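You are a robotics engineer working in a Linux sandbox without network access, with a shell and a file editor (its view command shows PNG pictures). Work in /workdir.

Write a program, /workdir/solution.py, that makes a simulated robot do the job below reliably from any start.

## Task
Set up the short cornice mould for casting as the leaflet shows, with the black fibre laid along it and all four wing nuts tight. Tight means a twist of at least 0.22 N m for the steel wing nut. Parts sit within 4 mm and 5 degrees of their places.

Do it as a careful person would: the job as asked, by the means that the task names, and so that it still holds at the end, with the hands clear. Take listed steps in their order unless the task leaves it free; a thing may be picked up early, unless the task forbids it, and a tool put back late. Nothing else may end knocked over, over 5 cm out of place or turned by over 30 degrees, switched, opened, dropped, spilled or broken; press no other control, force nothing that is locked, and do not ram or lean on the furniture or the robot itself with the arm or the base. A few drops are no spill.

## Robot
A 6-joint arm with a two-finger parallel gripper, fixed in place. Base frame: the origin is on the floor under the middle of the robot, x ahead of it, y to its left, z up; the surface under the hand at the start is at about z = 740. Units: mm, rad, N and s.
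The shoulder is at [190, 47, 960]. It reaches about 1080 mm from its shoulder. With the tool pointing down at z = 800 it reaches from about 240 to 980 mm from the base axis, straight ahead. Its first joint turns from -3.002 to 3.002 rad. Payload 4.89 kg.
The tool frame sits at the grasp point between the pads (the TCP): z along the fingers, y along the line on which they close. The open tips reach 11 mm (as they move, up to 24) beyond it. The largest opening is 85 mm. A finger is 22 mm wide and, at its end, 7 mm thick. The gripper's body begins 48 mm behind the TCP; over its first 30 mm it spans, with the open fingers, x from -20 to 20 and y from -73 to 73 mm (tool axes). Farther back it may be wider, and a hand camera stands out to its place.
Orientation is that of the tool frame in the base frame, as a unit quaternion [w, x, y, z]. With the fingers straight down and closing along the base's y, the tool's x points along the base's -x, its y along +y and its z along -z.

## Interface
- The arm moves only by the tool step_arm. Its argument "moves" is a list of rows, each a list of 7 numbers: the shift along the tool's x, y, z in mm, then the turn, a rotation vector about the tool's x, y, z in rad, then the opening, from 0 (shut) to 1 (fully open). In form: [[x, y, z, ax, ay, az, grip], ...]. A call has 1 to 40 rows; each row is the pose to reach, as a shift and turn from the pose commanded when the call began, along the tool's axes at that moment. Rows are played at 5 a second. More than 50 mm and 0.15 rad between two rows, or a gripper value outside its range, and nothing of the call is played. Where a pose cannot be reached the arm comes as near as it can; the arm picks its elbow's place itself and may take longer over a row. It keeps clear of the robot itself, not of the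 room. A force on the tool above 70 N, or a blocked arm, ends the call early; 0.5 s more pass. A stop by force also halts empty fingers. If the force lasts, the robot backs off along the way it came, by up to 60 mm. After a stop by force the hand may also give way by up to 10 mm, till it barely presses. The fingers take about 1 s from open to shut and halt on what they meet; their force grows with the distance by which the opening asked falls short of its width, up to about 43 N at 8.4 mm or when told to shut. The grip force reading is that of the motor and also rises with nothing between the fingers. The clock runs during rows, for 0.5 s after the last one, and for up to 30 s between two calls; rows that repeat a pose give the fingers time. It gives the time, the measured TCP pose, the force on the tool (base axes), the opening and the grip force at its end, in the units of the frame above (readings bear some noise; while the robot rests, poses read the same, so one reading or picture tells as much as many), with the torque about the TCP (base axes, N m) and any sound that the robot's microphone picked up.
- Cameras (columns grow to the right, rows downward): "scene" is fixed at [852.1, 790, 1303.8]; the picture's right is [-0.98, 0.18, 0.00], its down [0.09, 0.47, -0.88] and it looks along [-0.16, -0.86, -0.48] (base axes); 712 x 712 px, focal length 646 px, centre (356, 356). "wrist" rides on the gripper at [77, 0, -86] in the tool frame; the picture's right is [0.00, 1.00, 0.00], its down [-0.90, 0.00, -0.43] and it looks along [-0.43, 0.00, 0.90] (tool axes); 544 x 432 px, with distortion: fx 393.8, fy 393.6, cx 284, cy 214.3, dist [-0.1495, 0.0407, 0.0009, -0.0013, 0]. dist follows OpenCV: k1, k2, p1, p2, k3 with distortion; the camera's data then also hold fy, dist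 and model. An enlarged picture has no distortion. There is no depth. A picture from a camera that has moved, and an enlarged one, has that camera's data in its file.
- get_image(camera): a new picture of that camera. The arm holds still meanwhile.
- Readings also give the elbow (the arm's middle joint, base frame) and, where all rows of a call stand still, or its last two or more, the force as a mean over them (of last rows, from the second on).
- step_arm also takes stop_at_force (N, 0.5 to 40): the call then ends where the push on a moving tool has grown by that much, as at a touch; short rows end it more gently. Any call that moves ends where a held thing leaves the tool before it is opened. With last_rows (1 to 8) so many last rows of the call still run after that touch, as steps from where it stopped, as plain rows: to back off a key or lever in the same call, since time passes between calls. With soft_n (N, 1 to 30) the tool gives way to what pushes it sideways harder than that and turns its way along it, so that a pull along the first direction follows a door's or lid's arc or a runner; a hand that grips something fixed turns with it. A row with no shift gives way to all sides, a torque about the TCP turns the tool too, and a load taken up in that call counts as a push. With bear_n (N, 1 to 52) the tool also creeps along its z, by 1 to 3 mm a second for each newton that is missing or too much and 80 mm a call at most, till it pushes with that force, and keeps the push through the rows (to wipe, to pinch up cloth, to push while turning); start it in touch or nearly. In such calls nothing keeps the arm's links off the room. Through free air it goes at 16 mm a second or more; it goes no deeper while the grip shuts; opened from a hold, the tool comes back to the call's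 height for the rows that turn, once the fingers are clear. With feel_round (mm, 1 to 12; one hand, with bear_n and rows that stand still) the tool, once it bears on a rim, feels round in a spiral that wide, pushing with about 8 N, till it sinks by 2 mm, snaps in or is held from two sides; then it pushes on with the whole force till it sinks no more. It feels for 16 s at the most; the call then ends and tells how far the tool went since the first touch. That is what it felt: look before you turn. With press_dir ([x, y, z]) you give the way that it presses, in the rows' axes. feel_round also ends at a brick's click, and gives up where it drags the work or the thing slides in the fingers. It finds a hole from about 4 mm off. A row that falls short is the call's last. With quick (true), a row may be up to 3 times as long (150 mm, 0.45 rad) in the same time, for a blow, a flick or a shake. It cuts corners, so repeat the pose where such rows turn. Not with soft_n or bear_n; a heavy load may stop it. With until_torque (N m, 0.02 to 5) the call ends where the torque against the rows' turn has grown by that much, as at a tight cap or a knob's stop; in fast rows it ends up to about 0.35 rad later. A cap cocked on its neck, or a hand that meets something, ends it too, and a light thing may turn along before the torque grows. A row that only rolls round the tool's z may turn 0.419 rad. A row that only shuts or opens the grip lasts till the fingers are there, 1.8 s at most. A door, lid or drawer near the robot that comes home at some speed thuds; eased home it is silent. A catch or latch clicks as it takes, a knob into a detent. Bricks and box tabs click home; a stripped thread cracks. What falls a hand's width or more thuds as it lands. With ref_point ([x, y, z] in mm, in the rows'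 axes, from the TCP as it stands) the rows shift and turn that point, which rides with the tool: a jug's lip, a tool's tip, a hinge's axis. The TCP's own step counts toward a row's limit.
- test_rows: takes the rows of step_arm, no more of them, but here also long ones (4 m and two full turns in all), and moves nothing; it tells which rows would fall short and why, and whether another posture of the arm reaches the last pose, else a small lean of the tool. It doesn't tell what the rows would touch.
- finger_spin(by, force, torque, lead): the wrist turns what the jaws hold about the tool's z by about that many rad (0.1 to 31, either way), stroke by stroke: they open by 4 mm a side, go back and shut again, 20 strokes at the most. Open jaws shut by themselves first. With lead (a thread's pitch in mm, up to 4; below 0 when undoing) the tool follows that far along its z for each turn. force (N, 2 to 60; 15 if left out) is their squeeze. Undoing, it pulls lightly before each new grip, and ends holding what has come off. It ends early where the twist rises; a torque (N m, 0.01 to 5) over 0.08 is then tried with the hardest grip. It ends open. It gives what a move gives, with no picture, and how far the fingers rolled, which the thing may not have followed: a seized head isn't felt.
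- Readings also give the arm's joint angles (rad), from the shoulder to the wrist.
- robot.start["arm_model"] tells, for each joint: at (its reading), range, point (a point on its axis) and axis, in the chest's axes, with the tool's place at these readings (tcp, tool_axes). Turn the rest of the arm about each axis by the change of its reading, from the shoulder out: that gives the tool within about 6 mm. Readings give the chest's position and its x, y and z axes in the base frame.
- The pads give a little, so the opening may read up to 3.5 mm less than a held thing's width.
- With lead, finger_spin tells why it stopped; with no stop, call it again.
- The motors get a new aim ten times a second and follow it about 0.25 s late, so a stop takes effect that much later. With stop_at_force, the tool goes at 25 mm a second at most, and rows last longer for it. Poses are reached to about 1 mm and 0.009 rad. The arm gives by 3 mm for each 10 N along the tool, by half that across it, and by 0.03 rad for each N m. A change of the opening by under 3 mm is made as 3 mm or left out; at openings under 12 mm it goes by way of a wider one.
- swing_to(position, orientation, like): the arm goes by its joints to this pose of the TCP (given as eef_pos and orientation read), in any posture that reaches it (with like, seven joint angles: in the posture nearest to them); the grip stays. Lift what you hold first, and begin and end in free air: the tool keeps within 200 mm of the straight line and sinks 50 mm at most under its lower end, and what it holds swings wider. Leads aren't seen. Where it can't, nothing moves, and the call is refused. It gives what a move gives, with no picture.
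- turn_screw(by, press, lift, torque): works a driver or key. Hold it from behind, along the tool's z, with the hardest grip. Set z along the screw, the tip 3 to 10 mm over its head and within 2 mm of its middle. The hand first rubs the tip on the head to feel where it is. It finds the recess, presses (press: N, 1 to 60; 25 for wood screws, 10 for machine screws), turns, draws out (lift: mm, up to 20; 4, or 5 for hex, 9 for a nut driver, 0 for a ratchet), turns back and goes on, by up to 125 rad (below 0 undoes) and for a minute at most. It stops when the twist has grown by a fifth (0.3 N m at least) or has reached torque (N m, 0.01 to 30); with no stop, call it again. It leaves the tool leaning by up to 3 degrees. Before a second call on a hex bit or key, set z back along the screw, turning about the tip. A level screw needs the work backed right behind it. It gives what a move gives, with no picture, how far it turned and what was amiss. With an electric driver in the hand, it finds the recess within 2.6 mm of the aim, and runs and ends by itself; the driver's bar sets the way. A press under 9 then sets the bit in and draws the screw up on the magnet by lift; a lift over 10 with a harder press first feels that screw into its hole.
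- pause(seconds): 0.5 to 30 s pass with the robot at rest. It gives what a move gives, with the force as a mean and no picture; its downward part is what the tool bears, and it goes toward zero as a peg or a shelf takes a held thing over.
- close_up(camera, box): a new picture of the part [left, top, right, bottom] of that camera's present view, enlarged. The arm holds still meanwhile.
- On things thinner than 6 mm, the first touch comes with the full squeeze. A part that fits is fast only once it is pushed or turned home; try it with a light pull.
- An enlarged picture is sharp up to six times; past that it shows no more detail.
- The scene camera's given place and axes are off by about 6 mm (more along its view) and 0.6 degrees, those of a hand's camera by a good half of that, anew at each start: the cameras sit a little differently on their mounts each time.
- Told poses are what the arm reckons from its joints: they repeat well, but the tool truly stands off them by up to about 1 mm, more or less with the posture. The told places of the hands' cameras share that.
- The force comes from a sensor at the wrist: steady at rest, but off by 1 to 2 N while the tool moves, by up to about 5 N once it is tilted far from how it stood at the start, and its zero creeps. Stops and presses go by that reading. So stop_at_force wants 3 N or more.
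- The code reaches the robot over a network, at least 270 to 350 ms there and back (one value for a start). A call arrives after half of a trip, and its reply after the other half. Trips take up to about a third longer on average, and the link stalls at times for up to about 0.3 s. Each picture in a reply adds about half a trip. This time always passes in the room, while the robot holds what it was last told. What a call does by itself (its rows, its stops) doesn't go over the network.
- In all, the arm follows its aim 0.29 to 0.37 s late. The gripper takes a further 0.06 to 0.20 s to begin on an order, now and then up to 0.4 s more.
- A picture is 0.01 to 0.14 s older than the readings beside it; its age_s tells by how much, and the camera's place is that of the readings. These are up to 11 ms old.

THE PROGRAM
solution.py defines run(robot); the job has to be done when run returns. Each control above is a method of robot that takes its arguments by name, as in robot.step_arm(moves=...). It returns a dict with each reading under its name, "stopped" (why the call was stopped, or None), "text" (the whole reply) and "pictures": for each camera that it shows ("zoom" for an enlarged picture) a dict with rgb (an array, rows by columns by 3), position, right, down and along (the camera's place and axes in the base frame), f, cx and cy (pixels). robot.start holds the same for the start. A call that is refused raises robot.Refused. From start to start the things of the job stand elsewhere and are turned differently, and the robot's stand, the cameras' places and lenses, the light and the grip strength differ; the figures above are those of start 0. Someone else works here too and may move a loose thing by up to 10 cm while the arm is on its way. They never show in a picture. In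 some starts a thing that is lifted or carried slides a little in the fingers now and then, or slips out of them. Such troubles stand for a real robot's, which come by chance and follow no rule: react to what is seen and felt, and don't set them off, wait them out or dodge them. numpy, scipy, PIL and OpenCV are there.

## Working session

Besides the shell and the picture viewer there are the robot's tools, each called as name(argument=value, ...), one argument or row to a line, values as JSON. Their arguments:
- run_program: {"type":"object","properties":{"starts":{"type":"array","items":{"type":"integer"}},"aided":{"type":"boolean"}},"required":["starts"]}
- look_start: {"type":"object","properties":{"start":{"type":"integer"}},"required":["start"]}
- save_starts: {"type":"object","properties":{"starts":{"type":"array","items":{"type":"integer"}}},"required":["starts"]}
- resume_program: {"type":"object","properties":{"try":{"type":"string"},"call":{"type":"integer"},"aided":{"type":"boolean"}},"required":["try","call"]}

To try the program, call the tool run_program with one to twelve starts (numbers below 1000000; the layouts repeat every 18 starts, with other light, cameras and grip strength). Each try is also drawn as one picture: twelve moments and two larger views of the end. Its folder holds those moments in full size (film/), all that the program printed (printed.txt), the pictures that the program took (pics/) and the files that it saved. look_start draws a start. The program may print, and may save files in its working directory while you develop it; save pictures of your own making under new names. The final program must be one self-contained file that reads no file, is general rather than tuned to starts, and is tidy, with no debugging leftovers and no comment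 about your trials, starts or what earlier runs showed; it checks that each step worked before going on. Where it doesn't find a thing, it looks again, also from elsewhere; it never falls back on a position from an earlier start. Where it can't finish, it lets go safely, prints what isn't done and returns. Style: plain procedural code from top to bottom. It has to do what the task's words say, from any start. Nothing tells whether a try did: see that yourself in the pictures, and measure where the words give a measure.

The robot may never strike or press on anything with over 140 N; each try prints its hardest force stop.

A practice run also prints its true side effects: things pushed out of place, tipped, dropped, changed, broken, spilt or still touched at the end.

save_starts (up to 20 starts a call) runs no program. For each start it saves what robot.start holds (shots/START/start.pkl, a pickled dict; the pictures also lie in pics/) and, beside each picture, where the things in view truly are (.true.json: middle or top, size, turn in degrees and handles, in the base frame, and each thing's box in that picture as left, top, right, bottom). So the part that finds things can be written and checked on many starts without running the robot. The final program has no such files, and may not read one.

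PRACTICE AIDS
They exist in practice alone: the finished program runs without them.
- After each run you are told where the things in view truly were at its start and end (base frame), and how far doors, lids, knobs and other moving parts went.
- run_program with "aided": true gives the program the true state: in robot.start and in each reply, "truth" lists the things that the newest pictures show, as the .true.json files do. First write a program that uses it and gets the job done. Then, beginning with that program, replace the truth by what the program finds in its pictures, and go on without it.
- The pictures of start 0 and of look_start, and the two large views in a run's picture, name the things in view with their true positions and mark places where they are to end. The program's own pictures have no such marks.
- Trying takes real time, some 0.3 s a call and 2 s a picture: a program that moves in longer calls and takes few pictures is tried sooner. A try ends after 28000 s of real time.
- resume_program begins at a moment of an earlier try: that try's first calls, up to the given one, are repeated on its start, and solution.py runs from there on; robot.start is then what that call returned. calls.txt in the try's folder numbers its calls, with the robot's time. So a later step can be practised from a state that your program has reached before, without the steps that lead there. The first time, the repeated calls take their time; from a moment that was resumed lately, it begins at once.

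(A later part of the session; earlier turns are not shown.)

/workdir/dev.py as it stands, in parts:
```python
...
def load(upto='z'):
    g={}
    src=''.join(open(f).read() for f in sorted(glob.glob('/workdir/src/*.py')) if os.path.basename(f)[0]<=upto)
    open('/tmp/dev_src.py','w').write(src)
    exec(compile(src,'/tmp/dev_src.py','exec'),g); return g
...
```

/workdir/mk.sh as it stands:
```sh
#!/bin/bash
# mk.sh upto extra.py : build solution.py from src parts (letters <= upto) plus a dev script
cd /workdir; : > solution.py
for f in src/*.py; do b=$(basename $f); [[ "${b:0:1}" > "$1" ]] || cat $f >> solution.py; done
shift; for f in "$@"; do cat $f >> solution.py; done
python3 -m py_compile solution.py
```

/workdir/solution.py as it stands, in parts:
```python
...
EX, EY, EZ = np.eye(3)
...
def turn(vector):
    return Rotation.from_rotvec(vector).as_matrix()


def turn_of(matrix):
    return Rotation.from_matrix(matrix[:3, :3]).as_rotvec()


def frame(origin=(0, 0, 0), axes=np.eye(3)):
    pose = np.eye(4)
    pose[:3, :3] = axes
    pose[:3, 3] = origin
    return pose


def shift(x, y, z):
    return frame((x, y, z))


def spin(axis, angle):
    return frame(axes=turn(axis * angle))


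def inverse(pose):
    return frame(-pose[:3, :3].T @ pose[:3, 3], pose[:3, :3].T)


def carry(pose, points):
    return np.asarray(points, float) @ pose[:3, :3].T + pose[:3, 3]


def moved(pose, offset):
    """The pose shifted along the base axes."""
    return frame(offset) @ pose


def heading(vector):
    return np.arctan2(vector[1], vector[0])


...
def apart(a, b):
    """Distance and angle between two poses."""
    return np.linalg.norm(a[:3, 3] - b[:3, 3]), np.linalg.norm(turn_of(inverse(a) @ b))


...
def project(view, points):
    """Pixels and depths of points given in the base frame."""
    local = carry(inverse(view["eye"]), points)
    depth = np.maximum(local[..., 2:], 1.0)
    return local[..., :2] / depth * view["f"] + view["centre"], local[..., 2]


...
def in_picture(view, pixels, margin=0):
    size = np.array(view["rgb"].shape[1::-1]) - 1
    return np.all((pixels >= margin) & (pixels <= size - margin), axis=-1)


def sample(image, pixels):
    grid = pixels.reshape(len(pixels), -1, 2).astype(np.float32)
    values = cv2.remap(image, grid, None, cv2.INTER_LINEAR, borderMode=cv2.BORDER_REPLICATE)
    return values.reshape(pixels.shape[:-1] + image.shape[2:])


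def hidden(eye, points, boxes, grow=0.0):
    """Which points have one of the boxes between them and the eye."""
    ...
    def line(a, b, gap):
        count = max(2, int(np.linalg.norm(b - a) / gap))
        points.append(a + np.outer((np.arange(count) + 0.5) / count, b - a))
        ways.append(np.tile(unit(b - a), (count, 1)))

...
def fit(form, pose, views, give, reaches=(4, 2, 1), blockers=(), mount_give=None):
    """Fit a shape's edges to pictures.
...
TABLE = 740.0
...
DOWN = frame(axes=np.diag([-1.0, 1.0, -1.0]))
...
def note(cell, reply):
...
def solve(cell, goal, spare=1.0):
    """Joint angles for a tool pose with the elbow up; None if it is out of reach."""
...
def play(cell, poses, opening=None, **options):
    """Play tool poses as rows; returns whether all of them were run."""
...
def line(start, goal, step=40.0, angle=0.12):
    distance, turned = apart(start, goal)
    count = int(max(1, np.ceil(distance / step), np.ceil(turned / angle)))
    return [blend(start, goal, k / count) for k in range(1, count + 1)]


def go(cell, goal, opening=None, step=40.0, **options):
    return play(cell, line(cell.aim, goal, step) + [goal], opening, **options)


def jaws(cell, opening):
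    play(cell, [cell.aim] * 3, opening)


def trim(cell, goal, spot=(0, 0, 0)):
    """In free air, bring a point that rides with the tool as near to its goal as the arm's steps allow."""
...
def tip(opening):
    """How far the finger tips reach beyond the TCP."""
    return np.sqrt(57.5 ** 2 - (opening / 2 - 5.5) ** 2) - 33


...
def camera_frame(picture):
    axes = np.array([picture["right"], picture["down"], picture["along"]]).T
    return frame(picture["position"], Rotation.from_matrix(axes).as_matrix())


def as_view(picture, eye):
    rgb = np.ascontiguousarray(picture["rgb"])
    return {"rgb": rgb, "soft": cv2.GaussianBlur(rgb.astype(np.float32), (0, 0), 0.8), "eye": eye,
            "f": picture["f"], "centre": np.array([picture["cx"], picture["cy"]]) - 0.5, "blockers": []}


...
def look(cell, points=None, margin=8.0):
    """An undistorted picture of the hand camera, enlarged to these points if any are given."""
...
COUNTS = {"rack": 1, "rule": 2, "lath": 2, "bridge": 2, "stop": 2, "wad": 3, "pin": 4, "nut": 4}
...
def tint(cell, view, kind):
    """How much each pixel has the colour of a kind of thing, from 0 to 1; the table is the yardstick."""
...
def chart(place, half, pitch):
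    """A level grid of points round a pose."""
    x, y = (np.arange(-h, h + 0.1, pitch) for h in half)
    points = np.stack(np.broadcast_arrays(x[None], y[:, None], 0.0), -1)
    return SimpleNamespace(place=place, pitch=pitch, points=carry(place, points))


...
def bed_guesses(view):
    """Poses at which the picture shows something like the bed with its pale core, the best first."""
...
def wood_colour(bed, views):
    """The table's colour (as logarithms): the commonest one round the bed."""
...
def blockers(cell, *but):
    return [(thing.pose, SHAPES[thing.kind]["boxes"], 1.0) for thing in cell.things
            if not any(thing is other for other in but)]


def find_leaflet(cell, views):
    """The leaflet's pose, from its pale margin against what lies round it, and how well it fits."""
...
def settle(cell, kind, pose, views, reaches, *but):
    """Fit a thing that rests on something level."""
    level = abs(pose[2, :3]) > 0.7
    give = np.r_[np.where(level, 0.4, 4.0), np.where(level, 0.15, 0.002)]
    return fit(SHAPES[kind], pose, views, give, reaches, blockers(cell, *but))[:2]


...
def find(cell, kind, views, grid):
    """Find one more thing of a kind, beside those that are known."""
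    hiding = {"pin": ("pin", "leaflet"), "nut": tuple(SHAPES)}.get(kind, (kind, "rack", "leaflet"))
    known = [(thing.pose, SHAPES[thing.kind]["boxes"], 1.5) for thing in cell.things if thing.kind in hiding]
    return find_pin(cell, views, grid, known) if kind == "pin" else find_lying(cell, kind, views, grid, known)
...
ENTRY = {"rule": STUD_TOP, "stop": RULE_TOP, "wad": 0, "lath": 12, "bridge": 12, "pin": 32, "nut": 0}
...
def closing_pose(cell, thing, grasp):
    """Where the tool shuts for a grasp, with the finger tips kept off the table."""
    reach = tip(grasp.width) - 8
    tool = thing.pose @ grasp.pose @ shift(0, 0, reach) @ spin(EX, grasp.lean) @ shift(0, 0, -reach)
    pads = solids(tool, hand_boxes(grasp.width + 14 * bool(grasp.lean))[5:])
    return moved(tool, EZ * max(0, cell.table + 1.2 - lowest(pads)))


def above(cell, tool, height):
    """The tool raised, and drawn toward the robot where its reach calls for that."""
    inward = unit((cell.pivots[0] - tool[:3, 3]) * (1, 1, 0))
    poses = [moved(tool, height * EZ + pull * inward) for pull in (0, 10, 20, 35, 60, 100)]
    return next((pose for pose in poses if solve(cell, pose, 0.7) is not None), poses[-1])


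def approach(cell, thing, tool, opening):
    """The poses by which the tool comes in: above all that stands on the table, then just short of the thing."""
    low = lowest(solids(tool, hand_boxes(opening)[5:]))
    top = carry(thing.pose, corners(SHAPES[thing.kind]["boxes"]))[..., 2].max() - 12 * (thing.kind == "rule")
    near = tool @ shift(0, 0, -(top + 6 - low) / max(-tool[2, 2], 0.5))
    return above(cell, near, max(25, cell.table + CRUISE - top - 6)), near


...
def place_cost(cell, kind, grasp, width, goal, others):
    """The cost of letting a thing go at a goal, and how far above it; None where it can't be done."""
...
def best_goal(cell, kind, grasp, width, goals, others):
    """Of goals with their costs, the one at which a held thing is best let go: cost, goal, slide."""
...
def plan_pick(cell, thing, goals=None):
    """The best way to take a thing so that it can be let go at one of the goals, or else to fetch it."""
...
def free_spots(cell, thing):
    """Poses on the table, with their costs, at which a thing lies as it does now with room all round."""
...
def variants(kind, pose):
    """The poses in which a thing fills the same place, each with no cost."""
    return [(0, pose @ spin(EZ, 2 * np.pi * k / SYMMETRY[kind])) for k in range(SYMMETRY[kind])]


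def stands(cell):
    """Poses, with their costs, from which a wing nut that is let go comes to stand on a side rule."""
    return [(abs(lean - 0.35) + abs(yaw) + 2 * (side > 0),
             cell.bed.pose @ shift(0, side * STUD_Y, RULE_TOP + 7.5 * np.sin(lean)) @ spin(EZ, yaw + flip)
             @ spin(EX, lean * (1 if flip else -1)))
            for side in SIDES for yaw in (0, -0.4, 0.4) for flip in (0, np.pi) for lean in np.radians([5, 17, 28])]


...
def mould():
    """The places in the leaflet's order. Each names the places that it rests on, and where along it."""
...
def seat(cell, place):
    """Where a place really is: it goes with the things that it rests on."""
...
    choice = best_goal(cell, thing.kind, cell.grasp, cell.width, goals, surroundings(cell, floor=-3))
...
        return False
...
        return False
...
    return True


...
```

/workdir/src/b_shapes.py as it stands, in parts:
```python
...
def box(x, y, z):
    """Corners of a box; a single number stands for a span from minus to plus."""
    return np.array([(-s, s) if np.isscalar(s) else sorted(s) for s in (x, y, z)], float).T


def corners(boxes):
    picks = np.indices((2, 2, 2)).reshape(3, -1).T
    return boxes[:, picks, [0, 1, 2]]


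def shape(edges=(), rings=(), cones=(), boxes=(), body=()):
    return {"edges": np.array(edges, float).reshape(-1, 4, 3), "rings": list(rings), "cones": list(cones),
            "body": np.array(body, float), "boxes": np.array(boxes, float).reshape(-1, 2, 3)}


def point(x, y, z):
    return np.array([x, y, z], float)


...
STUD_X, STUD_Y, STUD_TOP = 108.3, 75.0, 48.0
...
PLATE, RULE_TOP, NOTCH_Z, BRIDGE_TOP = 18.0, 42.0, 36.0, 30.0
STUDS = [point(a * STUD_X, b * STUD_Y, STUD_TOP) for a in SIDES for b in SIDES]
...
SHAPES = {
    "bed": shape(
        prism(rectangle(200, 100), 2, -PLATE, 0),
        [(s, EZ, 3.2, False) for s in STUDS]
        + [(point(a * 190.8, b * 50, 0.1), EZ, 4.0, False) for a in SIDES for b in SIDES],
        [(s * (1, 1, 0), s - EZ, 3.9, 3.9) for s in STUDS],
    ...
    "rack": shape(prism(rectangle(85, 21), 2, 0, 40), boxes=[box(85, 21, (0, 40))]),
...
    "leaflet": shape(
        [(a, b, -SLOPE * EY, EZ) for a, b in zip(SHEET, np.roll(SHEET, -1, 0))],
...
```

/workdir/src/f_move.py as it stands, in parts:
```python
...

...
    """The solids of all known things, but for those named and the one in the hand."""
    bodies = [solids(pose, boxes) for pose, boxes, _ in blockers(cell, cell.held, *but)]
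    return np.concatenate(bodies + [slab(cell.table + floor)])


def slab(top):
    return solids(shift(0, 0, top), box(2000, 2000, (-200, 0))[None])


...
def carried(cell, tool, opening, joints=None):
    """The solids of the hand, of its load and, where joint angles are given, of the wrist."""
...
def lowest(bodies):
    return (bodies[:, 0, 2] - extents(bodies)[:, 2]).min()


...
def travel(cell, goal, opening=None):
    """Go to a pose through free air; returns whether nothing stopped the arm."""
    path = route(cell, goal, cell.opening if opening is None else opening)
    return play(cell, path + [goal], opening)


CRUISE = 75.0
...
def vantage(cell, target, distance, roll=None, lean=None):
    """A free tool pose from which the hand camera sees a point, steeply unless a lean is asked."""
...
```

```bash
cd /workdir
cat > src/h_look.py <<'E'

# ---------------------------------------------------------------- looking round

SURE = {"rack": 0.45, "rule": 0.4, "lath": 0.42, "bridge": 0.35, "stop": 0.3, "wad": 0.62, "pin": 0.4, "nut": 0.65}


def new_thing(cell, kind, pose):
    thing = SimpleNamespace(kind=kind, pose=pose, placed=False, misses=[])
    cell.things.append(thing)
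    return thing


def forget(cell, thing):
    cell.things = [other for other in cell.things if other is not thing]


def middle(thing):
    boxes = SHAPES[thing.kind]["boxes"]
    return carry(thing.pose, (boxes.min((0, 1)) + boxes.max((0, 1))) / 2)


def outer_points(thing):
    return carry(thing.pose, corners(SHAPES[thing.kind]["boxes"]).reshape(-1, 3))


def visit(cell, target, distance, roll=None, lean=None):
    """Take the hand camera to where it sees a point; returns whether it got there."""
    tool = vantage(cell, target, distance, roll, lean)
    return tool is not None and travel(cell, tool, None if cell.held else 85)


def find_bed(cell):
    """Find the bed, and use it to learn how the hand camera really sits on its mount."""
    picture = cell.robot.start["pictures"]["scene"]
    spots = [pose[:3, 3] for _, _, pose in bed_guesses(as_view(picture, camera_frame(picture)))]
    spots += [cell.pivots[0] * (1, 1, 0) + turn(EZ * yaw) @ point(680, 0, TABLE) for yaw in (0, -0.7, 0.7, -1.4, 1.4)]
    for spot in spots:
        if visit(cell, spot, 520):
            first = look(cell)
            _, share, pose = bed_guesses(first)[0]
            if share > 0.7:
                break
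    else:
        return False
    pose[2, 3] = TABLE + PLATE
    cell.bed = new_thing(cell, "bed", fit(SHAPES["bed"], pose, [first], (10, 10, 0, 0, 0, 0.1), (6, 3, 2))[0])
    cell.berth = new_thing(cell, "berth", cell.bed.pose)
    stops = list(zip(np.linspace(-2.7, 2.7, 8), (0.35, -0.2, 0, 0.35, -0.2, 0.35, 0, -0.2), (0, 2, 3, 1, 2, 0, 1, 3)))
    wide, close = [], []
    for roll, lean, stud in stops[::-1] if cell.joints[5] > 0 else stops:
        ends = carry(cell.bed.pose, [STUDS[stud], STUDS[stud] * (1, 1, 0)])
        if visit(cell, ends[0], 190, roll, lean):
            wide.append(look(cell))
            close.append(look(cell, ends, 25))
    play_room = (4, 4, 6, 0.01, 0.01, 0.01)
    pose, _, rough = fit(SHAPES["bed"], cell.bed.pose, [first] + wide, (10, 10, 3, 0, 0, 0.1), (16, 10, 6, 3), (), play_room)
    views = [dict(view, eye=view["eye"] @ rough) for view in wide + close]
    cell.bed.pose, share, fine = fit(SHAPES["bed"], pose, views, (10, 10, 10, 0, 0, 0.1), (3, 2, 1, 0.6), (), play_room)
    cell.correction = rough @ fine
    cell.table = cell.bed.pose[2, 3] - PLATE
    print('bed', cell.bed.pose[:3, 3], np.degrees(heading(cell.bed.pose[:3, 0])), share, cell.correction[:3, 3])  #dbg
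    return share > 0.7


def sweep(cell, nudge=0.0):
    """Pictures of the whole table."""
    views = []
    for x, y in ((-150, -150), (-450, -150), (-450, 130), (-170, 100), (170, 100), (450, 150), (450, -130), (150, -150)):
        if visit(cell, carry(cell.bed.pose, (x + nudge, y + nudge, -PLATE)), 400):
            views.append(look(cell))
        if y == 100 and visit(cell, carry(cell.bed.pose, (0.6 * x, 230, 120)), 380, lean=-0.2):
            views.append(look(cell))
    return views


def gather(cell, views, grid):
    """Find whatever is still missing; returns whether all things are known."""
    for kind, count in COUNTS.items():
        while sum(thing.kind == kind for thing in cell.things) < count:
            score, share, pose = find(cell, kind, views, grid)
            print('  found', kind, round(float(score), 2), round(float(share), 2), (inverse(cell.bed.pose) @ pose)[:3, 3], 'up', pose[2, :3])  #dbg
            if score < SURE[kind] or share < 0.45:
                break
            new_thing(cell, kind, pose)
    return all(sum(thing.kind == kind for thing in cell.things) == count for kind, count in COUNTS.items())


def whole_table(cell):
    return chart(cell.bed.pose @ shift(0, 40, -PLATE), (660, 340), 2)


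def survey(cell):
    """Find the leaflet and every loose thing, looking again from elsewhere for any that is missing."""
    views = []
    for nudge in (0, 60, -60):
        views += sweep(cell, nudge)
        cell.wood = wood_colour(cell.bed.pose, views)
        if cell.berth:
            pose, share = find_leaflet(cell, views)
            print('leaflet', (inverse(cell.bed.pose) @ pose)[:3, 3], share)  #dbg
            if share > 0.7:
                forget(cell, cell.berth)
                cell.berth = None
                new_thing(cell, "leaflet", pose)
        if gather(cell, views, whole_table(cell)):
            return


def look_again(cell, thing):
    """Find a thing anew that isn't where it was: near there at first, then all over the table."""
    print('  look again', thing.kind)  #dbg
    spot = np.r_[middle(thing)[:2], cell.table]
    forget(cell, thing)
    rise(cell)
    views = []
    for aside in (point(-90, -40, 0), point(90, -40, 0), point(0, 60, 0)):
        if visit(cell, spot + cell.bed.pose[:3, :3] @ aside, 340):
            views.append(look(cell))
    half = 130 + np.abs(SHAPES[thing.kind]["boxes"]).max()
    if not gather(cell, views, chart(frame(spot, cell.bed.pose[:3, :3]), (half, half), 2)):
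        survey(cell)
    for other in cell.things[-1:]:
        if other.kind == thing.kind and apart(other.pose, thing.pose)[0] < 8:
            other.misses = thing.misses


def rise(cell):
    """Lift the hand, and what it holds, above all that stands on the table."""
    height = cell.table + CRUISE + 10 - lowest(carried(cell, cell.aim, cell.width))
    if height > 1:
        go(cell, above(cell, cell.aim, height), step=25)


def presence(cell, thing, view):
    """How far a picture shows a thing's colour where it should be; None if that spot is out of sight."""
    boxes = SHAPES[thing.kind]["boxes"]
    shares = np.linspace(0.15, 0.85, 9)[:, None, None]
    centres, lengths = boxes.mean(1), (boxes[:, 1] - boxes[:, 0]) * EX
    points = carry(thing.pose, (centres + (shares - 0.5) * lengths).reshape(-1, 3))
    pixels, depth = project(view, points)
    seen = in_picture(view, pixels, 4) & (depth > 30)
    for pose, solid, grow in view["blockers"] + blockers(cell, thing):
        back = inverse(pose)
        seen &= ~hidden(carry(back, view["eye"][:3, 3]), carry(back, points), solid, grow + 1)
    if seen.sum() < max(4, 0.2 * len(points)):
        return None
    return sample(tint(cell, view, thing.kind), pixels[seen]).mean()


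def strays(cell, view):
    """The loose things that a picture shows not to be where they were."""
    loose = [thing for thing in cell.things if thing.kind in COUNTS and not thing.placed and thing is not cell.held]
    levels = [(presence(cell, thing, view), thing) for thing in loose]
    print('    presence', [(t.kind, round(float(v), 2)) for v, t in levels if v is not None and v < 0.6])  #dbg
    return [thing for level, thing in levels if level is not None and level < 0.25]


def refit(cell, thing, views, reaches=(4, 2, 1)):
    """Measure a thing that lies loose; returns whether the pictures show it."""
    pose, share = settle(cell, thing.kind, thing.pose, views, reaches, thing)
    if len(views) > 2 or share < 0.6:
        free, better, _ = fit(SHAPES[thing.kind], thing.pose, views, (3, 3, 3, 0.1, 0.1, 0.1), (5, 3, 2, 1), blockers(cell, thing))
        if better > share + 0.08:
            pose, share = free, better
    print('    refit', thing.kind, round(share, 2), (inverse(thing.pose) @ pose)[:3, 3], 1000 * turn_of(inverse(thing.pose) @ pose))  #dbg
    if share > 0.5:
        thing.pose = pose
    return share > 0.5


def measure_grasp(cell, view=None):
    """Measure how the thing sits in the fingers; returns whether it is there at all."""
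    thing = cell.held
    thing.pose = cell.tool @ inverse(cell.grasp)
    if cell.width < 0.6 * cell.gripped:
        return False
    if view is None:
        view = look(cell, outer_points(thing), 14)
    form, axes = SHAPES[thing.kind], abs(cell.grasp[:3, 1])
    sway = 1 - axes
    twist = 0.15 if thing.kind == "wad" else 0.0
    pose, share, _ = fit(form, thing.pose, [view], np.r_[0.5 + 0.3 * sway, 0.006 + 0.01 * axes + twist * EZ], (2, 1, 0.6))
    slid, better, _ = fit(form, thing.pose, [view], np.r_[0.7 + 6 * sway, 0.02 + 0.15 * axes + twist * EZ], (9, 6, 4, 2, 1, 0.6))
    print('    in hand', thing.kind, round(share, 2), (inverse(thing.pose) @ pose)[:3, 3], 1000 * turn_of(inverse(thing.pose) @ pose), '| slid', round(better, 2), (inverse(thing.pose) @ slid)[:3, 3], 1000 * turn_of(inverse(thing.pose) @ slid), 'w', cell.width)  #dbg
    thing.pose = slid if better > share + 0.08 else pose
    cell.grasp = inverse(thing.pose) @ cell.tool
    return True
E
cat > src/i_handle.py <<'E'

# ---------------------------------------------------------------- picking and placing

def pick(cell, plan):
    """Take a thing as planned and lift it; returns whether it is in the hand."""
    thing, grasp = plan.thing, plan.grasp
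    print('  pick', thing.kind, 'cost', round(plan.cost, 1), 'at', (inverse(cell.bed.pose) @ thing.pose)[:3, 3], 'open', plan.opening, 'lean', round(grasp.lean, 2), 'G', grasp.pose[:3, 3], grasp.pose[:3, 2])  #dbg
    views = []
    if thing.kind == "pin" and visit(cell, middle(thing), 200, lean=-0.25):
        views = [look(cell, outer_points(thing), 12)] * 2
    hover, _ = approach(cell, thing, closing_pose(cell, thing, grasp), plan.opening)
    if not travel(cell, hover, plan.opening):
        return retire(cell, thing)
    wide = look(cell)
    lost = strays(cell, wide)
    if not lost and not refit(cell, thing, views + [wide if thing.kind in ("rule", "lath") else look(cell, outer_points(thing))]):
        lost = [thing]
    for other in lost:
        look_again(cell, other)
    if lost:
        return False
    tool = closing_pose(cell, thing, grasp)
    hover, near = approach(cell, thing, tool, plan.opening)
    if not go(cell, near, step=20):
        return retire(cell, thing)
    trim(cell, near, (0, 0, 40))
    arrived = go(cell, moved(cell.aim, tool[:3, 3] - near[:3, 3]), stop_at_force=5)
    print('    down', arrived, (inverse(tool) @ cell.tool)[:3, 3], cell.force)  #dbg
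    if not arrived and apart(cell.tool, tool)[0] > 2.5:
        thing.misses.append(tool)
        go(cell, near)
        return retire(cell, thing)
    jaws(cell, 0)
    print('    shut', cell.width, cell.force)  #dbg
    least = 0.4 * grasp.width if grasp.fetch else grasp.width - 6
    if not least < cell.width < grasp.width + (12 if grasp.fetch else 4):
        thing.misses.append(tool)
        jaws(cell, plan.opening)
        go(cell, near)
        return retire(cell, thing)
    held = grasp.pose if grasp.lean else inverse(thing.pose) @ cell.tool
    cell.held, cell.gripped = thing, cell.width
    cell.grasp = held if grasp.fetch else squared(held, grasp.pose)
    go(cell, moved(cell.aim, 15 * EZ), step=5)
    rise(cell)
    return holding(cell)


def squared(held, planned):
    """The grasp once the pads have centred the thing and turned it flat against them."""
    change = inverse(planned) @ held
    return planned @ frame(change[:3, 3] * (1, 0, 1), turn(turn_of(change) * EY))


def retire(cell, thing):
    """After a failed approach: find the thing anew."""
    print('    retire', cell.stopped)  #dbg
    look_again(cell, thing)
    return False


def holding(cell, view=None):
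    """Check the grasp; a thing that has slipped out is looked for."""
    if measure_grasp(cell, view):
        return True
    thing, cell.held = cell.held, None
    print('    LOST', thing.kind, cell.width, cell.stopped, (inverse(cell.bed.pose) @ thing.pose)[:3, 3])  #dbg
    look_again(cell, thing)
    return False


def bring(cell, goal, height):
    """Carry the held thing to a height over a goal; returns whether it is still in the hand."""
    for _ in range(3):
        tool = above(cell, goal @ cell.grasp, height)
        arrived = travel(cell, tool)
        if not holding(cell):
            return False
        if arrived:
            break
    return True


def let_go(cell, pose):
    """Open the fingers a little and draw them off a thing that rests at a pose."""
    thing = cell.held
    jaws(cell, cell.width + 9)
    thing.pose, cell.held = pose, None
    hover, near = approach(cell, thing, cell.aim, cell.opening)
    play(cell, line(cell.aim, near, 10) + line(near, hover, 20) + [hover])


def set_down(cell, goals):
    """Put the held thing down at the best of some poses; returns whether it got there."""
    thing = cell.held
    choice = best_goal(cell, thing.kind, cell.grasp, cell.width, goals, surroundings(cell)[:-1] if thing.kind != "nut" else surroundings(cell, floor=-2))
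    if choice is None:
        return False
    goal = choice[1]
    if not bring(cell, goal, max(30, cell.table + CRUISE - goal[2, 3])):
        return False
    go(cell, moved(goal @ cell.grasp, 8 * EZ), step=15)
    go(cell, moved(cell.aim, (goal[2, 3] - (cell.tool @ inverse(cell.grasp))[2, 3] + 0.3) * EZ), step=2, stop_at_force=3)
    print('    set down', (inverse(goal) @ cell.tool @ inverse(cell.grasp))[:3, 3], cell.force, cell.stopped)  #dbg
    let_go(cell, goal)
    return True


def park(cell):
    """Put the held thing on a free spot of the table, or, failing that, down where it is."""
    thing = cell.held
    if not set_down(cell, free_spots(cell, thing)) and cell.held:
        go(cell, moved(cell.aim, -250 * EZ), step=5, stop_at_force=4)
        let_go(cell, cell.tool @ inverse(cell.grasp))
        look_again(cell, thing)


def fetch(cell, thing):
    """Carry a thing to where it is easy to take; returns whether there was a way to do that."""
    plan = plan_pick(cell, thing)
    if plan and pick(cell, plan):
        park(cell)
        if any(other is thing for other in cell.things):
            look_again(cell, thing)
    return plan is not None


def take(cell, kind, goals):
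    """Get a loose thing of a kind into the hand, held so that it can be let go at one of the goals."""
    for _ in range(8):
        loose = [thing for thing in cell.things if thing.kind == kind and not thing.placed]
        if not loose:
            survey(cell)
            loose = [thing for thing in cell.things if thing.kind == kind and not thing.placed]
            if not loose:
                return False
        plans = [plan for plan in (plan_pick(cell, thing, goals(thing)) for thing in loose) if plan]
        if plans:
            if pick(cell, min(plans, key=lambda plan: plan.cost)):
                return True
        elif not any(fetch(cell, thing) for thing in loose):
            return False
    return False


def align(cell, place, height):
    """Hold the thing at a height over its seat, as measured in one picture with what it is to rest on."""
    thing = cell.held
    for _ in range(2):
        tool = moved(seat(cell, place), height * EZ) @ cell.grasp
        go(cell, tool, step=15)
        thing.pose = cell.tool @ inverse(cell.grasp)
        view = look(cell, np.vstack([outer_points(thing), carry(seat(cell, place), (0, 0, 20))]), 20)
        if not holding(cell, view):
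            return False
        for under in [under.thing for under, _ in place.rests]:
            pose, share, _ = fit(SHAPES[under.kind], under.pose, [view], (0.4, 0.4, 0.2, 0, 0, 0.002), (1.5, 0.8), blockers(cell, under))
            print('    under', under.kind, round(share, 2), (inverse(under.pose) @ pose)[:3, 3])  #dbg
            if share > 0.6:
                under.pose = pose
        distance, angle = apart(tool, moved(seat(cell, place), height * EZ) @ cell.grasp)
        if distance < 2 and angle < 0.02:
            break
    trim(cell, moved(seat(cell, place), height * EZ) @ cell.grasp, inverse(cell.grasp)[:3, 3])
    print('    aligned', (inverse(seat(cell, place)) @ cell.tool @ inverse(cell.grasp))[:3, 3], 1000 * turn_of(inverse(seat(cell, place)) @ cell.tool @ inverse(cell.grasp)))  #dbg
    return True


def height_over(cell, goal):
    return (cell.tool @ inverse(cell.grasp))[2, 3] - goal[2, 3]


def lower(cell, goal, height, force):
    """Lower the held thing till it is at a height over a goal, or touches; returns how high it then is."""
    go(cell, moved(cell.aim, (height - height_over(cell, goal)) * EZ), step=2.5, stop_at_force=force)
    print('    lower', height, (inverse(goal) @ cell.tool @ inverse(cell.grasp))[:3, 3], cell.force, cell.moment, bool(cell.stopped))  #dbg
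    return height_over(cell, goal)


def insert(cell, place):
    """Put the held thing into its seat; returns whether it was let go there."""
    thing, entry = cell.held, ENTRY[place.kind]
    choice = best_goal(cell, thing.kind, cell.grasp, cell.width, variants(thing.kind, seat(cell, place)), surroundings(cell))
    if choice is None:
        return False
    cell.grasp = inverse(seat(cell, place)) @ choice[1] @ cell.grasp
    if not bring(cell, seat(cell, place), entry + 35):
        return False
    for _ in range(3):
        if not align(cell, place, entry + 7):
            return False
        goal, upright = seat(cell, place), cell.aim[:3, :3]
        room = place_cost(cell, thing.kind, cell.grasp, cell.width, goal, surroundings(cell))
        if room is None:
            break
        height = lower(cell, goal, room[1] - 1.5 * (room[1] == 0), 3.5)
        if entry and height > max(entry - 5, room[1] + 2):
            play(cell, [cell.aim] * 3, bear_n=6, feel_round=3, press_dir=(-cell.aim[2, :3]).tolist())
            print('    felt', (inverse(goal) @ cell.tool @ inverse(cell.grasp))[:3, 3], cell.force, cell.text[-300:].split('\n')[-1])  #dbg
            play(cell, [frame(cell.tool[:3, 3], upright)] * 2)
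            height = height_over(cell, goal)
        if entry and room[1] + 2 < height < entry - 3:
            height = lower(cell, goal, room[1], 7)
        if not entry or height < max(room[1] + 2.5, entry - 25):
            let_go(cell, goal)
            return True
        go(cell, frame(cell.tool[:3, 3] + (entry + 7 - height) * EZ, upright), step=8)
    rise(cell)
    return False


def inspect(cell, place, thing, views=None):
    """Measure a thing at its place; returns whether it sits there."""
    if views is None:
        views = [look(cell, outer_points(thing), 15)]
        if visit(cell, middle(thing), 300 if thing.kind in ("rule", "lath") else 190, lean=0.3):
            views.append(look(cell, outer_points(thing), 15))
    give = (3, 3, 1, 0.1, 0.05, 0.1) if thing.kind == "wad" else (3, 1.5, 0.4, 0.01, 0.002, 0.01)
    pose, share, _ = fit(SHAPES[thing.kind], thing.pose, views, give, (5, 3, 2, 1), blockers(cell, thing))
    error = inverse(cell.bed.pose @ place.pose) @ pose
    print('    inspect', place.name, round(share, 2), error[:3, 3], np.degrees(turn_of(error)))  #dbg
    if share > 0.5:
        thing.pose = pose
    return share > 0.5 and np.linalg.norm(error[:3, 3]) < 3.2 and abs(turn_of(error)[2]) < np.radians(3.5)


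def fill(cell, place):
    """Get a thing to its place, trying again where that fails."""
    for _ in range(5):
        if not take(cell, place.kind, lambda thing: variants(place.kind, seat(cell, place))):
            return False
        thing = cell.held
        if not insert(cell, place):
            if cell.held:
                park(cell)
        elif inspect(cell, place, thing):
            thing.placed, place.thing = True, thing
            return True
    return False
E
cat > src/j_nut.py <<'E'

# ---------------------------------------------------------------- wing nuts

LEAD, WRIST_END, SNUG, TIGHT = 1.25, 2.8, 0.15, 0.42


def nut_goals(cell, place, thing):
    """A nut that lies is first stood on a side rule; one that stands goes on its stud."""
    if thing.pose[2, 2] < 0.7:
        return stands(cell)
    return [(0, moved(seat(cell, place), (STUD_TOP - RULE_TOP) * EZ) @ spin(EZ, yaw)) for yaw in np.arange(4) * np.pi / 2]


def on_axis(cell, spot, roll):
    """The tool straight down at a spot, with the wrist at a given angle."""
    joints = solve(cell, frame(spot) @ DOWN, 0)
    return frame(spot) @ DOWN @ spin(EZ, roll - joints[5])


def roll_by(cell, angle, sink=0.0, step=0.4, **options):
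    """Roll the tool about its axis (above zero tightens) while it sinks."""
    count = int(np.ceil(abs(angle) / step))
    poses = [moved(cell.aim @ spin(EZ, angle * k / count), -sink * k / count * EZ) for k in range(1, count + 1)]
    done = True
    for first in range(0, count, int(3 / step)):
        done = done and play(cell, poses[first:first + int(3 / step)], **options)
    return done


def start_thread(cell, place):
    """Set the held nut on its stud and turn it till it has caught; returns how far it has gone down, or None."""
    top = moved(seat(cell, place), (STUD_TOP - RULE_TOP) * EZ)
    goal = on_axis(cell, carry(top, cell.grasp[2, 3] * EZ), -WRIST_END) @ inverse(cell.grasp)
    goal = frame(top[:3, 3]) @ spin(EZ, heading(goal[:3, 0]))
    if not bring(cell, goal, 30):
        return None
    for attempt in range(4):
        go(cell, moved(goal, 6 * EZ) @ cell.grasp, step=12)
        if not holding(cell):
            return None
        aside = 0.7 * bool(attempt) * turn(EZ * 2.1 * attempt) @ EX
        trim(cell, moved(goal, 6 * EZ + aside) @ cell.grasp, inverse(cell.grasp)[:3, 3])
        print('    nut over', (inverse(top) @ cell.tool @ inverse(cell.grasp))[:3, 3], 'j6', cell.joints[5])  #dbg
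        free = cell.force
        lower(cell, goal, -4, 3)
        play(cell, [moved(cell.aim, -EZ)] * 3)
        print('    pressed', height_over(cell, goal), cell.force - free)  #dbg
        if roll_by(cell, 2 * WRIST_END, 2 * WRIST_END * LEAD / (2 * np.pi), 0.13, until_torque=0.2):
            play(cell, [cell.aim] * 2)
            depth = -height_over(cell, goal)
            print('    turned', (inverse(top) @ cell.tool @ inverse(cell.grasp))[:3, 3], cell.force - free, cell.moment)  #dbg
            for lift in (2, 1, 1):
                play(cell, [moved(cell.aim, lift * EZ)] * 3)
                print('    pull', height_over(cell, goal), cell.force - free)  #dbg
                if free[2] - cell.force[2] > 2.5:
                    play(cell, [frame(cell.tool[:3, 3] - EZ, cell.aim[:3, :3])] * 2)
                    return depth
        print('    not caught', cell.stopped)  #dbg
        roll_by(cell, -WRIST_END - cell.joints[5], -2, 0.13)
    rise(cell)
    return None


def grip_wings(cell, spot, yaw, base):
    """Roll the open hand back and shut it on the faces of a nut's wings; returns whether it has them."""
    lowest_roll = -WRIST_END + 0.1
    tool = frame(np.r_[spot[:2], base + 11 + tip(3)]) @ spin(EZ, yaw) @ DOWN
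    roll = lowest_roll + (solve(cell, tool, 0)[5] - lowest_roll) % np.pi
    play(cell, [cell.aim] * 4, 48)
    go(cell, frame(tool[:3, 3], cell.aim[:3, :3]))
    roll_by(cell, roll - cell.joints[5])
    for _ in range(3):
        play(cell, [cell.aim] * 2, 0)
        play(cell, [cell.aim], 0) if cell.width > 5 else None
        print('    wings', cell.width, 'j6', round(cell.joints[5], 2), 'tips', round(cell.tool[2, 3] - tip(3) - base, 1), cell.force, cell.moment)  #dbg
        if cell.width < 6:
            break
        jaws(cell, 20)
        go(cell, moved(cell.aim, 2 * EZ))
    return 1.5 < cell.width < 6


def see_nut(cell, thing, give):
    pose, share, _ = fit(SHAPES["nut"], thing.pose, [look(cell, outer_points(thing), 10)], give, (3, 2, 1, 0.6))
    print('    see nut', round(share, 2), (inverse(thing.pose) @ pose)[:3, 3], 1000 * turn_of(inverse(thing.pose) @ pose))  #dbg
    if share > 0.5:
        thing.pose = pose
    return share > 0.5


def run_down(cell, place, thing):
    """Turn a nut down its stud, half a turn at a time, and tighten it; returns the twist that it bore."""
    home = seat(cell, place)[:3, 3]
    for _ in range(16):
        if not grip_wings(cell, home, heading(thing.pose[:3, 0]), thing.pose[2, 3]):
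            return 0.0
        wings, zero = inverse(thing.pose) @ cell.tool, cell.moment[2]
        angle = WRIST_END - cell.joints[5]
        roll_by(cell, angle, min(angle * LEAD / (2 * np.pi), thing.pose[2, 3] - home[2]), 0.25, until_torque=SNUG)
        snug = bool(cell.stopped)
        play(cell, [cell.aim] * 2)
        twist = cell.moment[2] - zero
        print('    stroke', round(angle, 2), 'z', round(thing.pose[2, 3] - home[2], 1), 'twist', round(twist, 3), cell.force, snug)  #dbg
        while snug and twist < TIGHT and cell.joints[5] < WRIST_END + 0.12:
            play(cell, [cell.aim @ spin(EZ, np.clip(0.6 * (TIGHT - twist), 0.03, 0.12))] * 2)
            twist = cell.moment[2] - zero
            print('      tighten', round(twist, 3), round(cell.joints[5], 2), cell.width)  #dbg
        turned = cell.tool @ inverse(wings)
        thing.pose = frame(np.r_[home[:2], max(home[2], turned[2, 3])]) @ spin(EZ, heading(turned[:3, 0]))
        if twist >= TIGHT:
            return twist
    return 0.0


def fasten(cell, place):
    """Get a wing nut on to its stud and tight."""
    for _ in range(8):
        if not take(cell, "nut", lambda thing: nut_goals(cell, place, thing)):
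            return False
        thing = cell.held
        if thing.pose[2, 2] < 0.7:
            if set_down(cell, stands(cell)):
                thing.pose = frame(thing.pose[:3, 3] * (1, 1, 0) + (cell.bed.pose[2, 3] + RULE_TOP) * EZ) @ spin(EZ, heading(thing.pose[:3, 0]))
        else:
            depth = start_thread(cell, place)
            if depth is not None:
                thing.pose = frame(seat(cell, place)[:3, 3] + (STUD_TOP - RULE_TOP - 1) * EZ) @ spin(EZ, heading((cell.tool @ inverse(cell.grasp))[:3, 0]))
                cell.held, thing.placed, place.thing = None, True, thing
                twist = run_down(cell, place, thing)
                play(cell, [cell.aim] * 3, 30)
                go(cell, moved(cell.aim, 35 * EZ), step=12)
                return see_nut(cell, thing, (0.5, 0.5, 1, 0, 0, 0.3)) and twist >= TIGHT
        if cell.held:
            park(cell)
    return False
E
cat > src/k_run.py <<'E'

# ---------------------------------------------------------------- the job

def hemmed_in(cell, places):
    """The loose things that could no longer be taken when their turn comes."""
    later, stuck = SimpleNamespace(**vars(cell)), []
    kinds = list(dict.fromkeys(place.kind for place in places))
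    for step, kind in enumerate(kinds):
        built = [SimpleNamespace(kind=place.kind, pose=cell.bed.pose @ place.pose) for place in places if place.kind in kinds[:step]]
        for thing in [thing for thing in cell.things if thing.kind == kind]:
            later.things = built + [other for other in cell.things if other.kind not in kinds[:step + 1]]
            if plan_pick(later, thing) is None:
                stuck.append(thing)
    return stuck


def prepare(cell, places):
    if not find_bed(cell):
        return False
    survey(cell)
    for thing in hemmed_in(cell, places):
        fetch(cell, thing)
    return True


def build(cell, places):
    for place in places:
        if not place.done:
            place.done = fasten(cell, place) if place.kind == "nut" else fill(cell, place)
            if not place.done:
                return


def run(robot):
    cell, places = connect(robot), mould()
    if prepare(cell, places):
        build(cell, places)
    if cell.held:
        park(cell)
    go(cell, above(cell, cell.aim, 120))
    missing = [place.name for place in places if not place.done]
    print("Not done: " + ", ".join(missing) if missing else "The mould is set up.")
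E
python3 - <<'E'
p='/workdir/src/b_shapes.py'; s=open(p).read()
s=s.replace('''    "leaflet": shape(''','''    "berth": shape(boxes=[box(330, (135, 450), (-PLATE, 120)), box(330, (200, 450), (-PLATE, 270))]),
    "leaflet": shape(''')
open(p,'w').write(s)
p='/workdir/src/f_move.py'; s=open(p).read()
s=s.replace("def surroundings(cell, *but):","def surroundings(cell, *but, floor=0):").replace("[slab(cell.table)])","[slab(cell.table + floor)])")
open(p,'w').write(s)
p='/workdir/src/i_handle.py'; s=open(p).read()
s=s.replace('surroundings(cell)[:-1] if thing.kind != "nut" else surroundings(cell, floor=-2))','surroundings(cell, floor=-3))')
open(p,'w').write(s)
E
cat > x_dev.py <<'E'

# ---- dev wrapper
import pickle, os, json, time, traceback
np.set_printoptions(suppress=True, precision=1, linewidth=250)
class Proxy:
    def __init__(s, robot, n=0): s.r=robot; s.n=n; s.start=robot.start; s.Refused=robot.Refused; s.t=0
    def __getattr__(s, name):
        f=getattr(s.r,name)
        def call(**k):
            s.n+=1; r=f(**k); s.t=r.get('time_s',s.t)
            if name=='close_up': print('      [pic',s.n,']',end='')
            if r.get('stopped') and 'stop_at_force' not in k and 'until_torque' not in k: print('    STOPPED',s.n,r['stopped'])
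            for l in r.get('text','').split('\n'):
                if 'sound' in l.lower() or 'heard' in l.lower() or 'thud' in l.lower(): print('    SOUND',s.n,l[:200])
            return r
        return call
CFG=json.load(open('/workdir/cfg.json'))
def save(cell,places,tag):
    r=cell.robot; cell.robot=None
    pickle.dump((cell,places,r.n),open(f'state_{r.n:04d}_{tag}.pkl','wb')); cell.robot=r
    print(f'== {tag} call {r.n} t={r.t:.0f} cpu={time.process_time():.0f}',flush=True)
def build(cell, places):
    for place in places:
        if not place.done:
            save(cell,places,place.name.replace(' ','_'))
            if place.name==CFG.get('until'): return
            place.done = fasten(cell, place) if place.kind == "nut" else fill(cell, place)
            if not place.done: return
    save(cell,places,'end')
_run=run; _connect=connect; _mould=mould; _prepare=prepare
def run(robot):
    global connect,mould,prepare
    if CFG.get('state'):
        cell,places,n=pickle.load(open(CFG['state'],'rb')); cell.robot=Proxy(robot,n); note(cell,robot.start)
        connect=lambda r:cell; mould=lambda:places; prepare=lambda c,p:True
    try: _run(Proxy(robot))
    except Exception: print(traceback.format_exc())
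E
echo '{"until":"far right wing nut"}' > cfg.json; ./mk.sh z x_dev.py && python3 -m pyflakes solution.py 2>/dev/null | head
```

```text
(no output)
```

run_program(
  starts=[6],
)

```text
start 6: the program ran to its end; ended at 156 s after 85 calls; force stops 0; side effects: none; picture: runs/024_start6/film.png
truly, at the start (base frame, mm): green side rule middle [517.0, 120.0, 767.0], turned 89.0 degrees; red end stop middle [604.0, 406.0, 764.0], turned -101.0 degrees; pine lath middle [685.0, -95.0, 750.0], turned 0.0 degrees; blue bridge middle [891.0, 417.0, 755.0], turned -174.0 degrees; green side rule middle [583.0, 158.0, 767.0], turned -95.0 degrees; red end stop middle [627.0, 527.0, 764.0], turned -85.0 degrees; pine lath middle [781.0, -172.0, 750.0], turned -180.0 degrees; blue bridge middle [763.0, 452.0, 755.0], turned -90.0 degrees; fibre wad middle [533.0, 620.0, 749.0], turned -161.0 degrees; fibre wad middle [745.0, 640.0, 749.0], turned 28.0 degrees; fibre wad middle [815.0, 529.0, 749.0], turned 13.0 degrees; brass pin middle [590.0, -271.0, 763.0], turned -131.0 degrees; brass pin middle [552.0, -269.0, 763.0], turned 63.0 degrees; brass pin middle [872.0, 106.0, 763.0], turned -152.0 degrees; brass pin middle [900.0, -3.0, 763.0], turned 154.0 degrees; steel wing nut middle [893.0, -237.0, 748.0], turned -97.0 degrees
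truly, at the end (base frame, mm): green side rule middle [660.0, 152.0, 823.0], turned 88.0 degrees; red end stop middle [604.0, 406.0, 764.0], turned -101.0 degrees; pine lath middle [685.0, -95.0, 750.0], turned 0.0 degrees; blue bridge middle [891.0, 417.0, 755.0], turned -174.0 degrees; green side rule middle [814.0, 149.0, 785.0], turned -90.0 degrees; red end stop middle [627.0, 527.0, 764.0], turned -85.0 degrees; pine lath middle [781.0, -172.0, 750.0], turned -180.0 degrees; blue bridge middle [763.0, 452.0, 755.0], turned -90.0 degrees; fibre wad middle [533.0, 620.0, 749.0], turned -161.0 degrees; fibre wad middle [745.0, 640.0, 749.0], turned 28.0 degrees; fibre wad middle [815.0, 529.0, 749.0], turned 13.0 degrees; brass pin middle [590.0, -271.0, 763.0], turned -131.0 degrees; brass pin middle [552.0, -269.0, 763.0], turned 63.0 degrees; brass pin middle [872.0, 106.0, 763.0], turned -152.0 degrees; brass pin middle [900.0, -3.0, 763.0], turned 154.0 degrees; steel wing nut middle [893.0, -237.0, 748.0], turned -97.0 degrees
 [ 0. -0.  1.]
  found pin 0.91 0.95 [153.1 159.6 -14.2] up [ 0. -0.  1.]
  found pin 0.9 0.92 [ 422.6 -149.8  -17.8] up [ 0. -0.  1.]
  found pin 0.84 0.89 [ 420.1 -188.2  -17.8] up [-0. -0.  1.]
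  found nut 0.81 0.87 [ 306.5 -208.2  -10.3] up [0. 1. 0.]
  found nut 0.78 0.9 [481.5  36.5 -10.8] up [0. 1. 0.]
  found nut 0.82 0.83 [ 223.4 -139.4  -10.7] up [-0.  1.  0.]
  found nut 0.79 0.76 [387.8 162.9 -10.5] up [0. 1. 0.]
== far_side_rule call 46 t=74 cpu=19
  pick rule cost 1.9 at [  -8.2 -157.4  -17. ] open 46 lean 0.0 G [ 0.   0.  42.7] [ 0.  0. -1.]
      [pic 48 ]    presence []
    refit rule 0.98 [ 1.  -0.8  0.1] [0.  0.9 0.7]
    down True [ 0.5  0.3 -0.3] [-0.2 -0.1  0.1]
    shut 29.9 [-0.7 -0.1  0.2]
      [pic 54 ]    in hand rule 1.0 [-0.6 -0.4 -0.3] [ 2.1 -5.4 -1.7] | slid 0.7 [ 5.9 -0.1 -8.3] [  -3.2 -131.2  -11. ] w 29.9
      [pic 56 ]    in hand rule 0.91 [-0.3 -0.   0. ] [ 0.5 -5.6  1.2] | slid 0.91 [-0.7  0.1  0.3] [3.8 1.4 0.8] w 29.9
      [pic 58 ]    in hand rule 0.91 [-0.1  0.  -0. ] [ 0.   0.3 -0.4] | slid 0.91 [-0.3  0.   0.2] [ 0.2  4.9 -0.4] w 29.9
    aligned [-0.  -0.2 55. ] [ 4.1  0.1 -4.7]
    lower 6.0 [0.4 0.4 5.9] [ 0.1  0.1 -1.9] [0. 0. 0.] False
      [pic 64 ]      [pic 66 ]    inspect far side rule 0.94 [-0.2  0.3  0.1] [-0.2  0.  -0. ]
== near_side_rule call 66 t=124 cpu=20
  pick rule cost 1.7 at [  29.6 -224.   -17.6] open 50 lean 0.0 G [ 0.   0.  42.7] [ 0.  0. -1.]
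      [pic 68 ]    presence []
    refit rule 0.96 [-1.   0.8  0.1] [-0.  -1.4  1.1]
    down True [ 0.5 -0.6 -0.4] [-0.1 -0.1  0.7]
    shut 29.9 [0.4 0.2 0.8]
      [pic 74 ]    in hand rule 0.91 [0.2 0.3 0.1] [-2.1  6.  -0.1] | slid 0.89 [ 0.2  0.2 -0.2] [-6.7  8.4  0.8] w 29.9
      [pic 76 ]    in hand rule 0.84 [ 0.3 -0.1  0. ] [0.3 5.1 1.1] | slid 0.87 [ 0.5 -0.1  0.1] [1.3 1.7 0.5] w 29.9
    STOPPED 77 stopped in row 3: the held thing left the tool; the commanded pose is now the measured one
      [pic 78 ]    LOST rule 0.0 stopped in row 3: the held thing left the tool; the commanded pose is now the measured one [ -0.2 -73.8  65.3]
  look again rule
      [pic 80 ]      [pic 82 ]      [pic 84 ]  found rule 0.47 0.5 [  0.  -76.5 -18.2] up [0. 0. 1.]
Not done: near side rule, far left wing nut, far right wing nut, near left wing nut, near right wing nut, left end stop, right end stop, left fibre wad, middle fibre wad, right fibre wad, far lath, near lath, left bridge, right bridge, far left pin, near left pin, far right pin, near right pin
```

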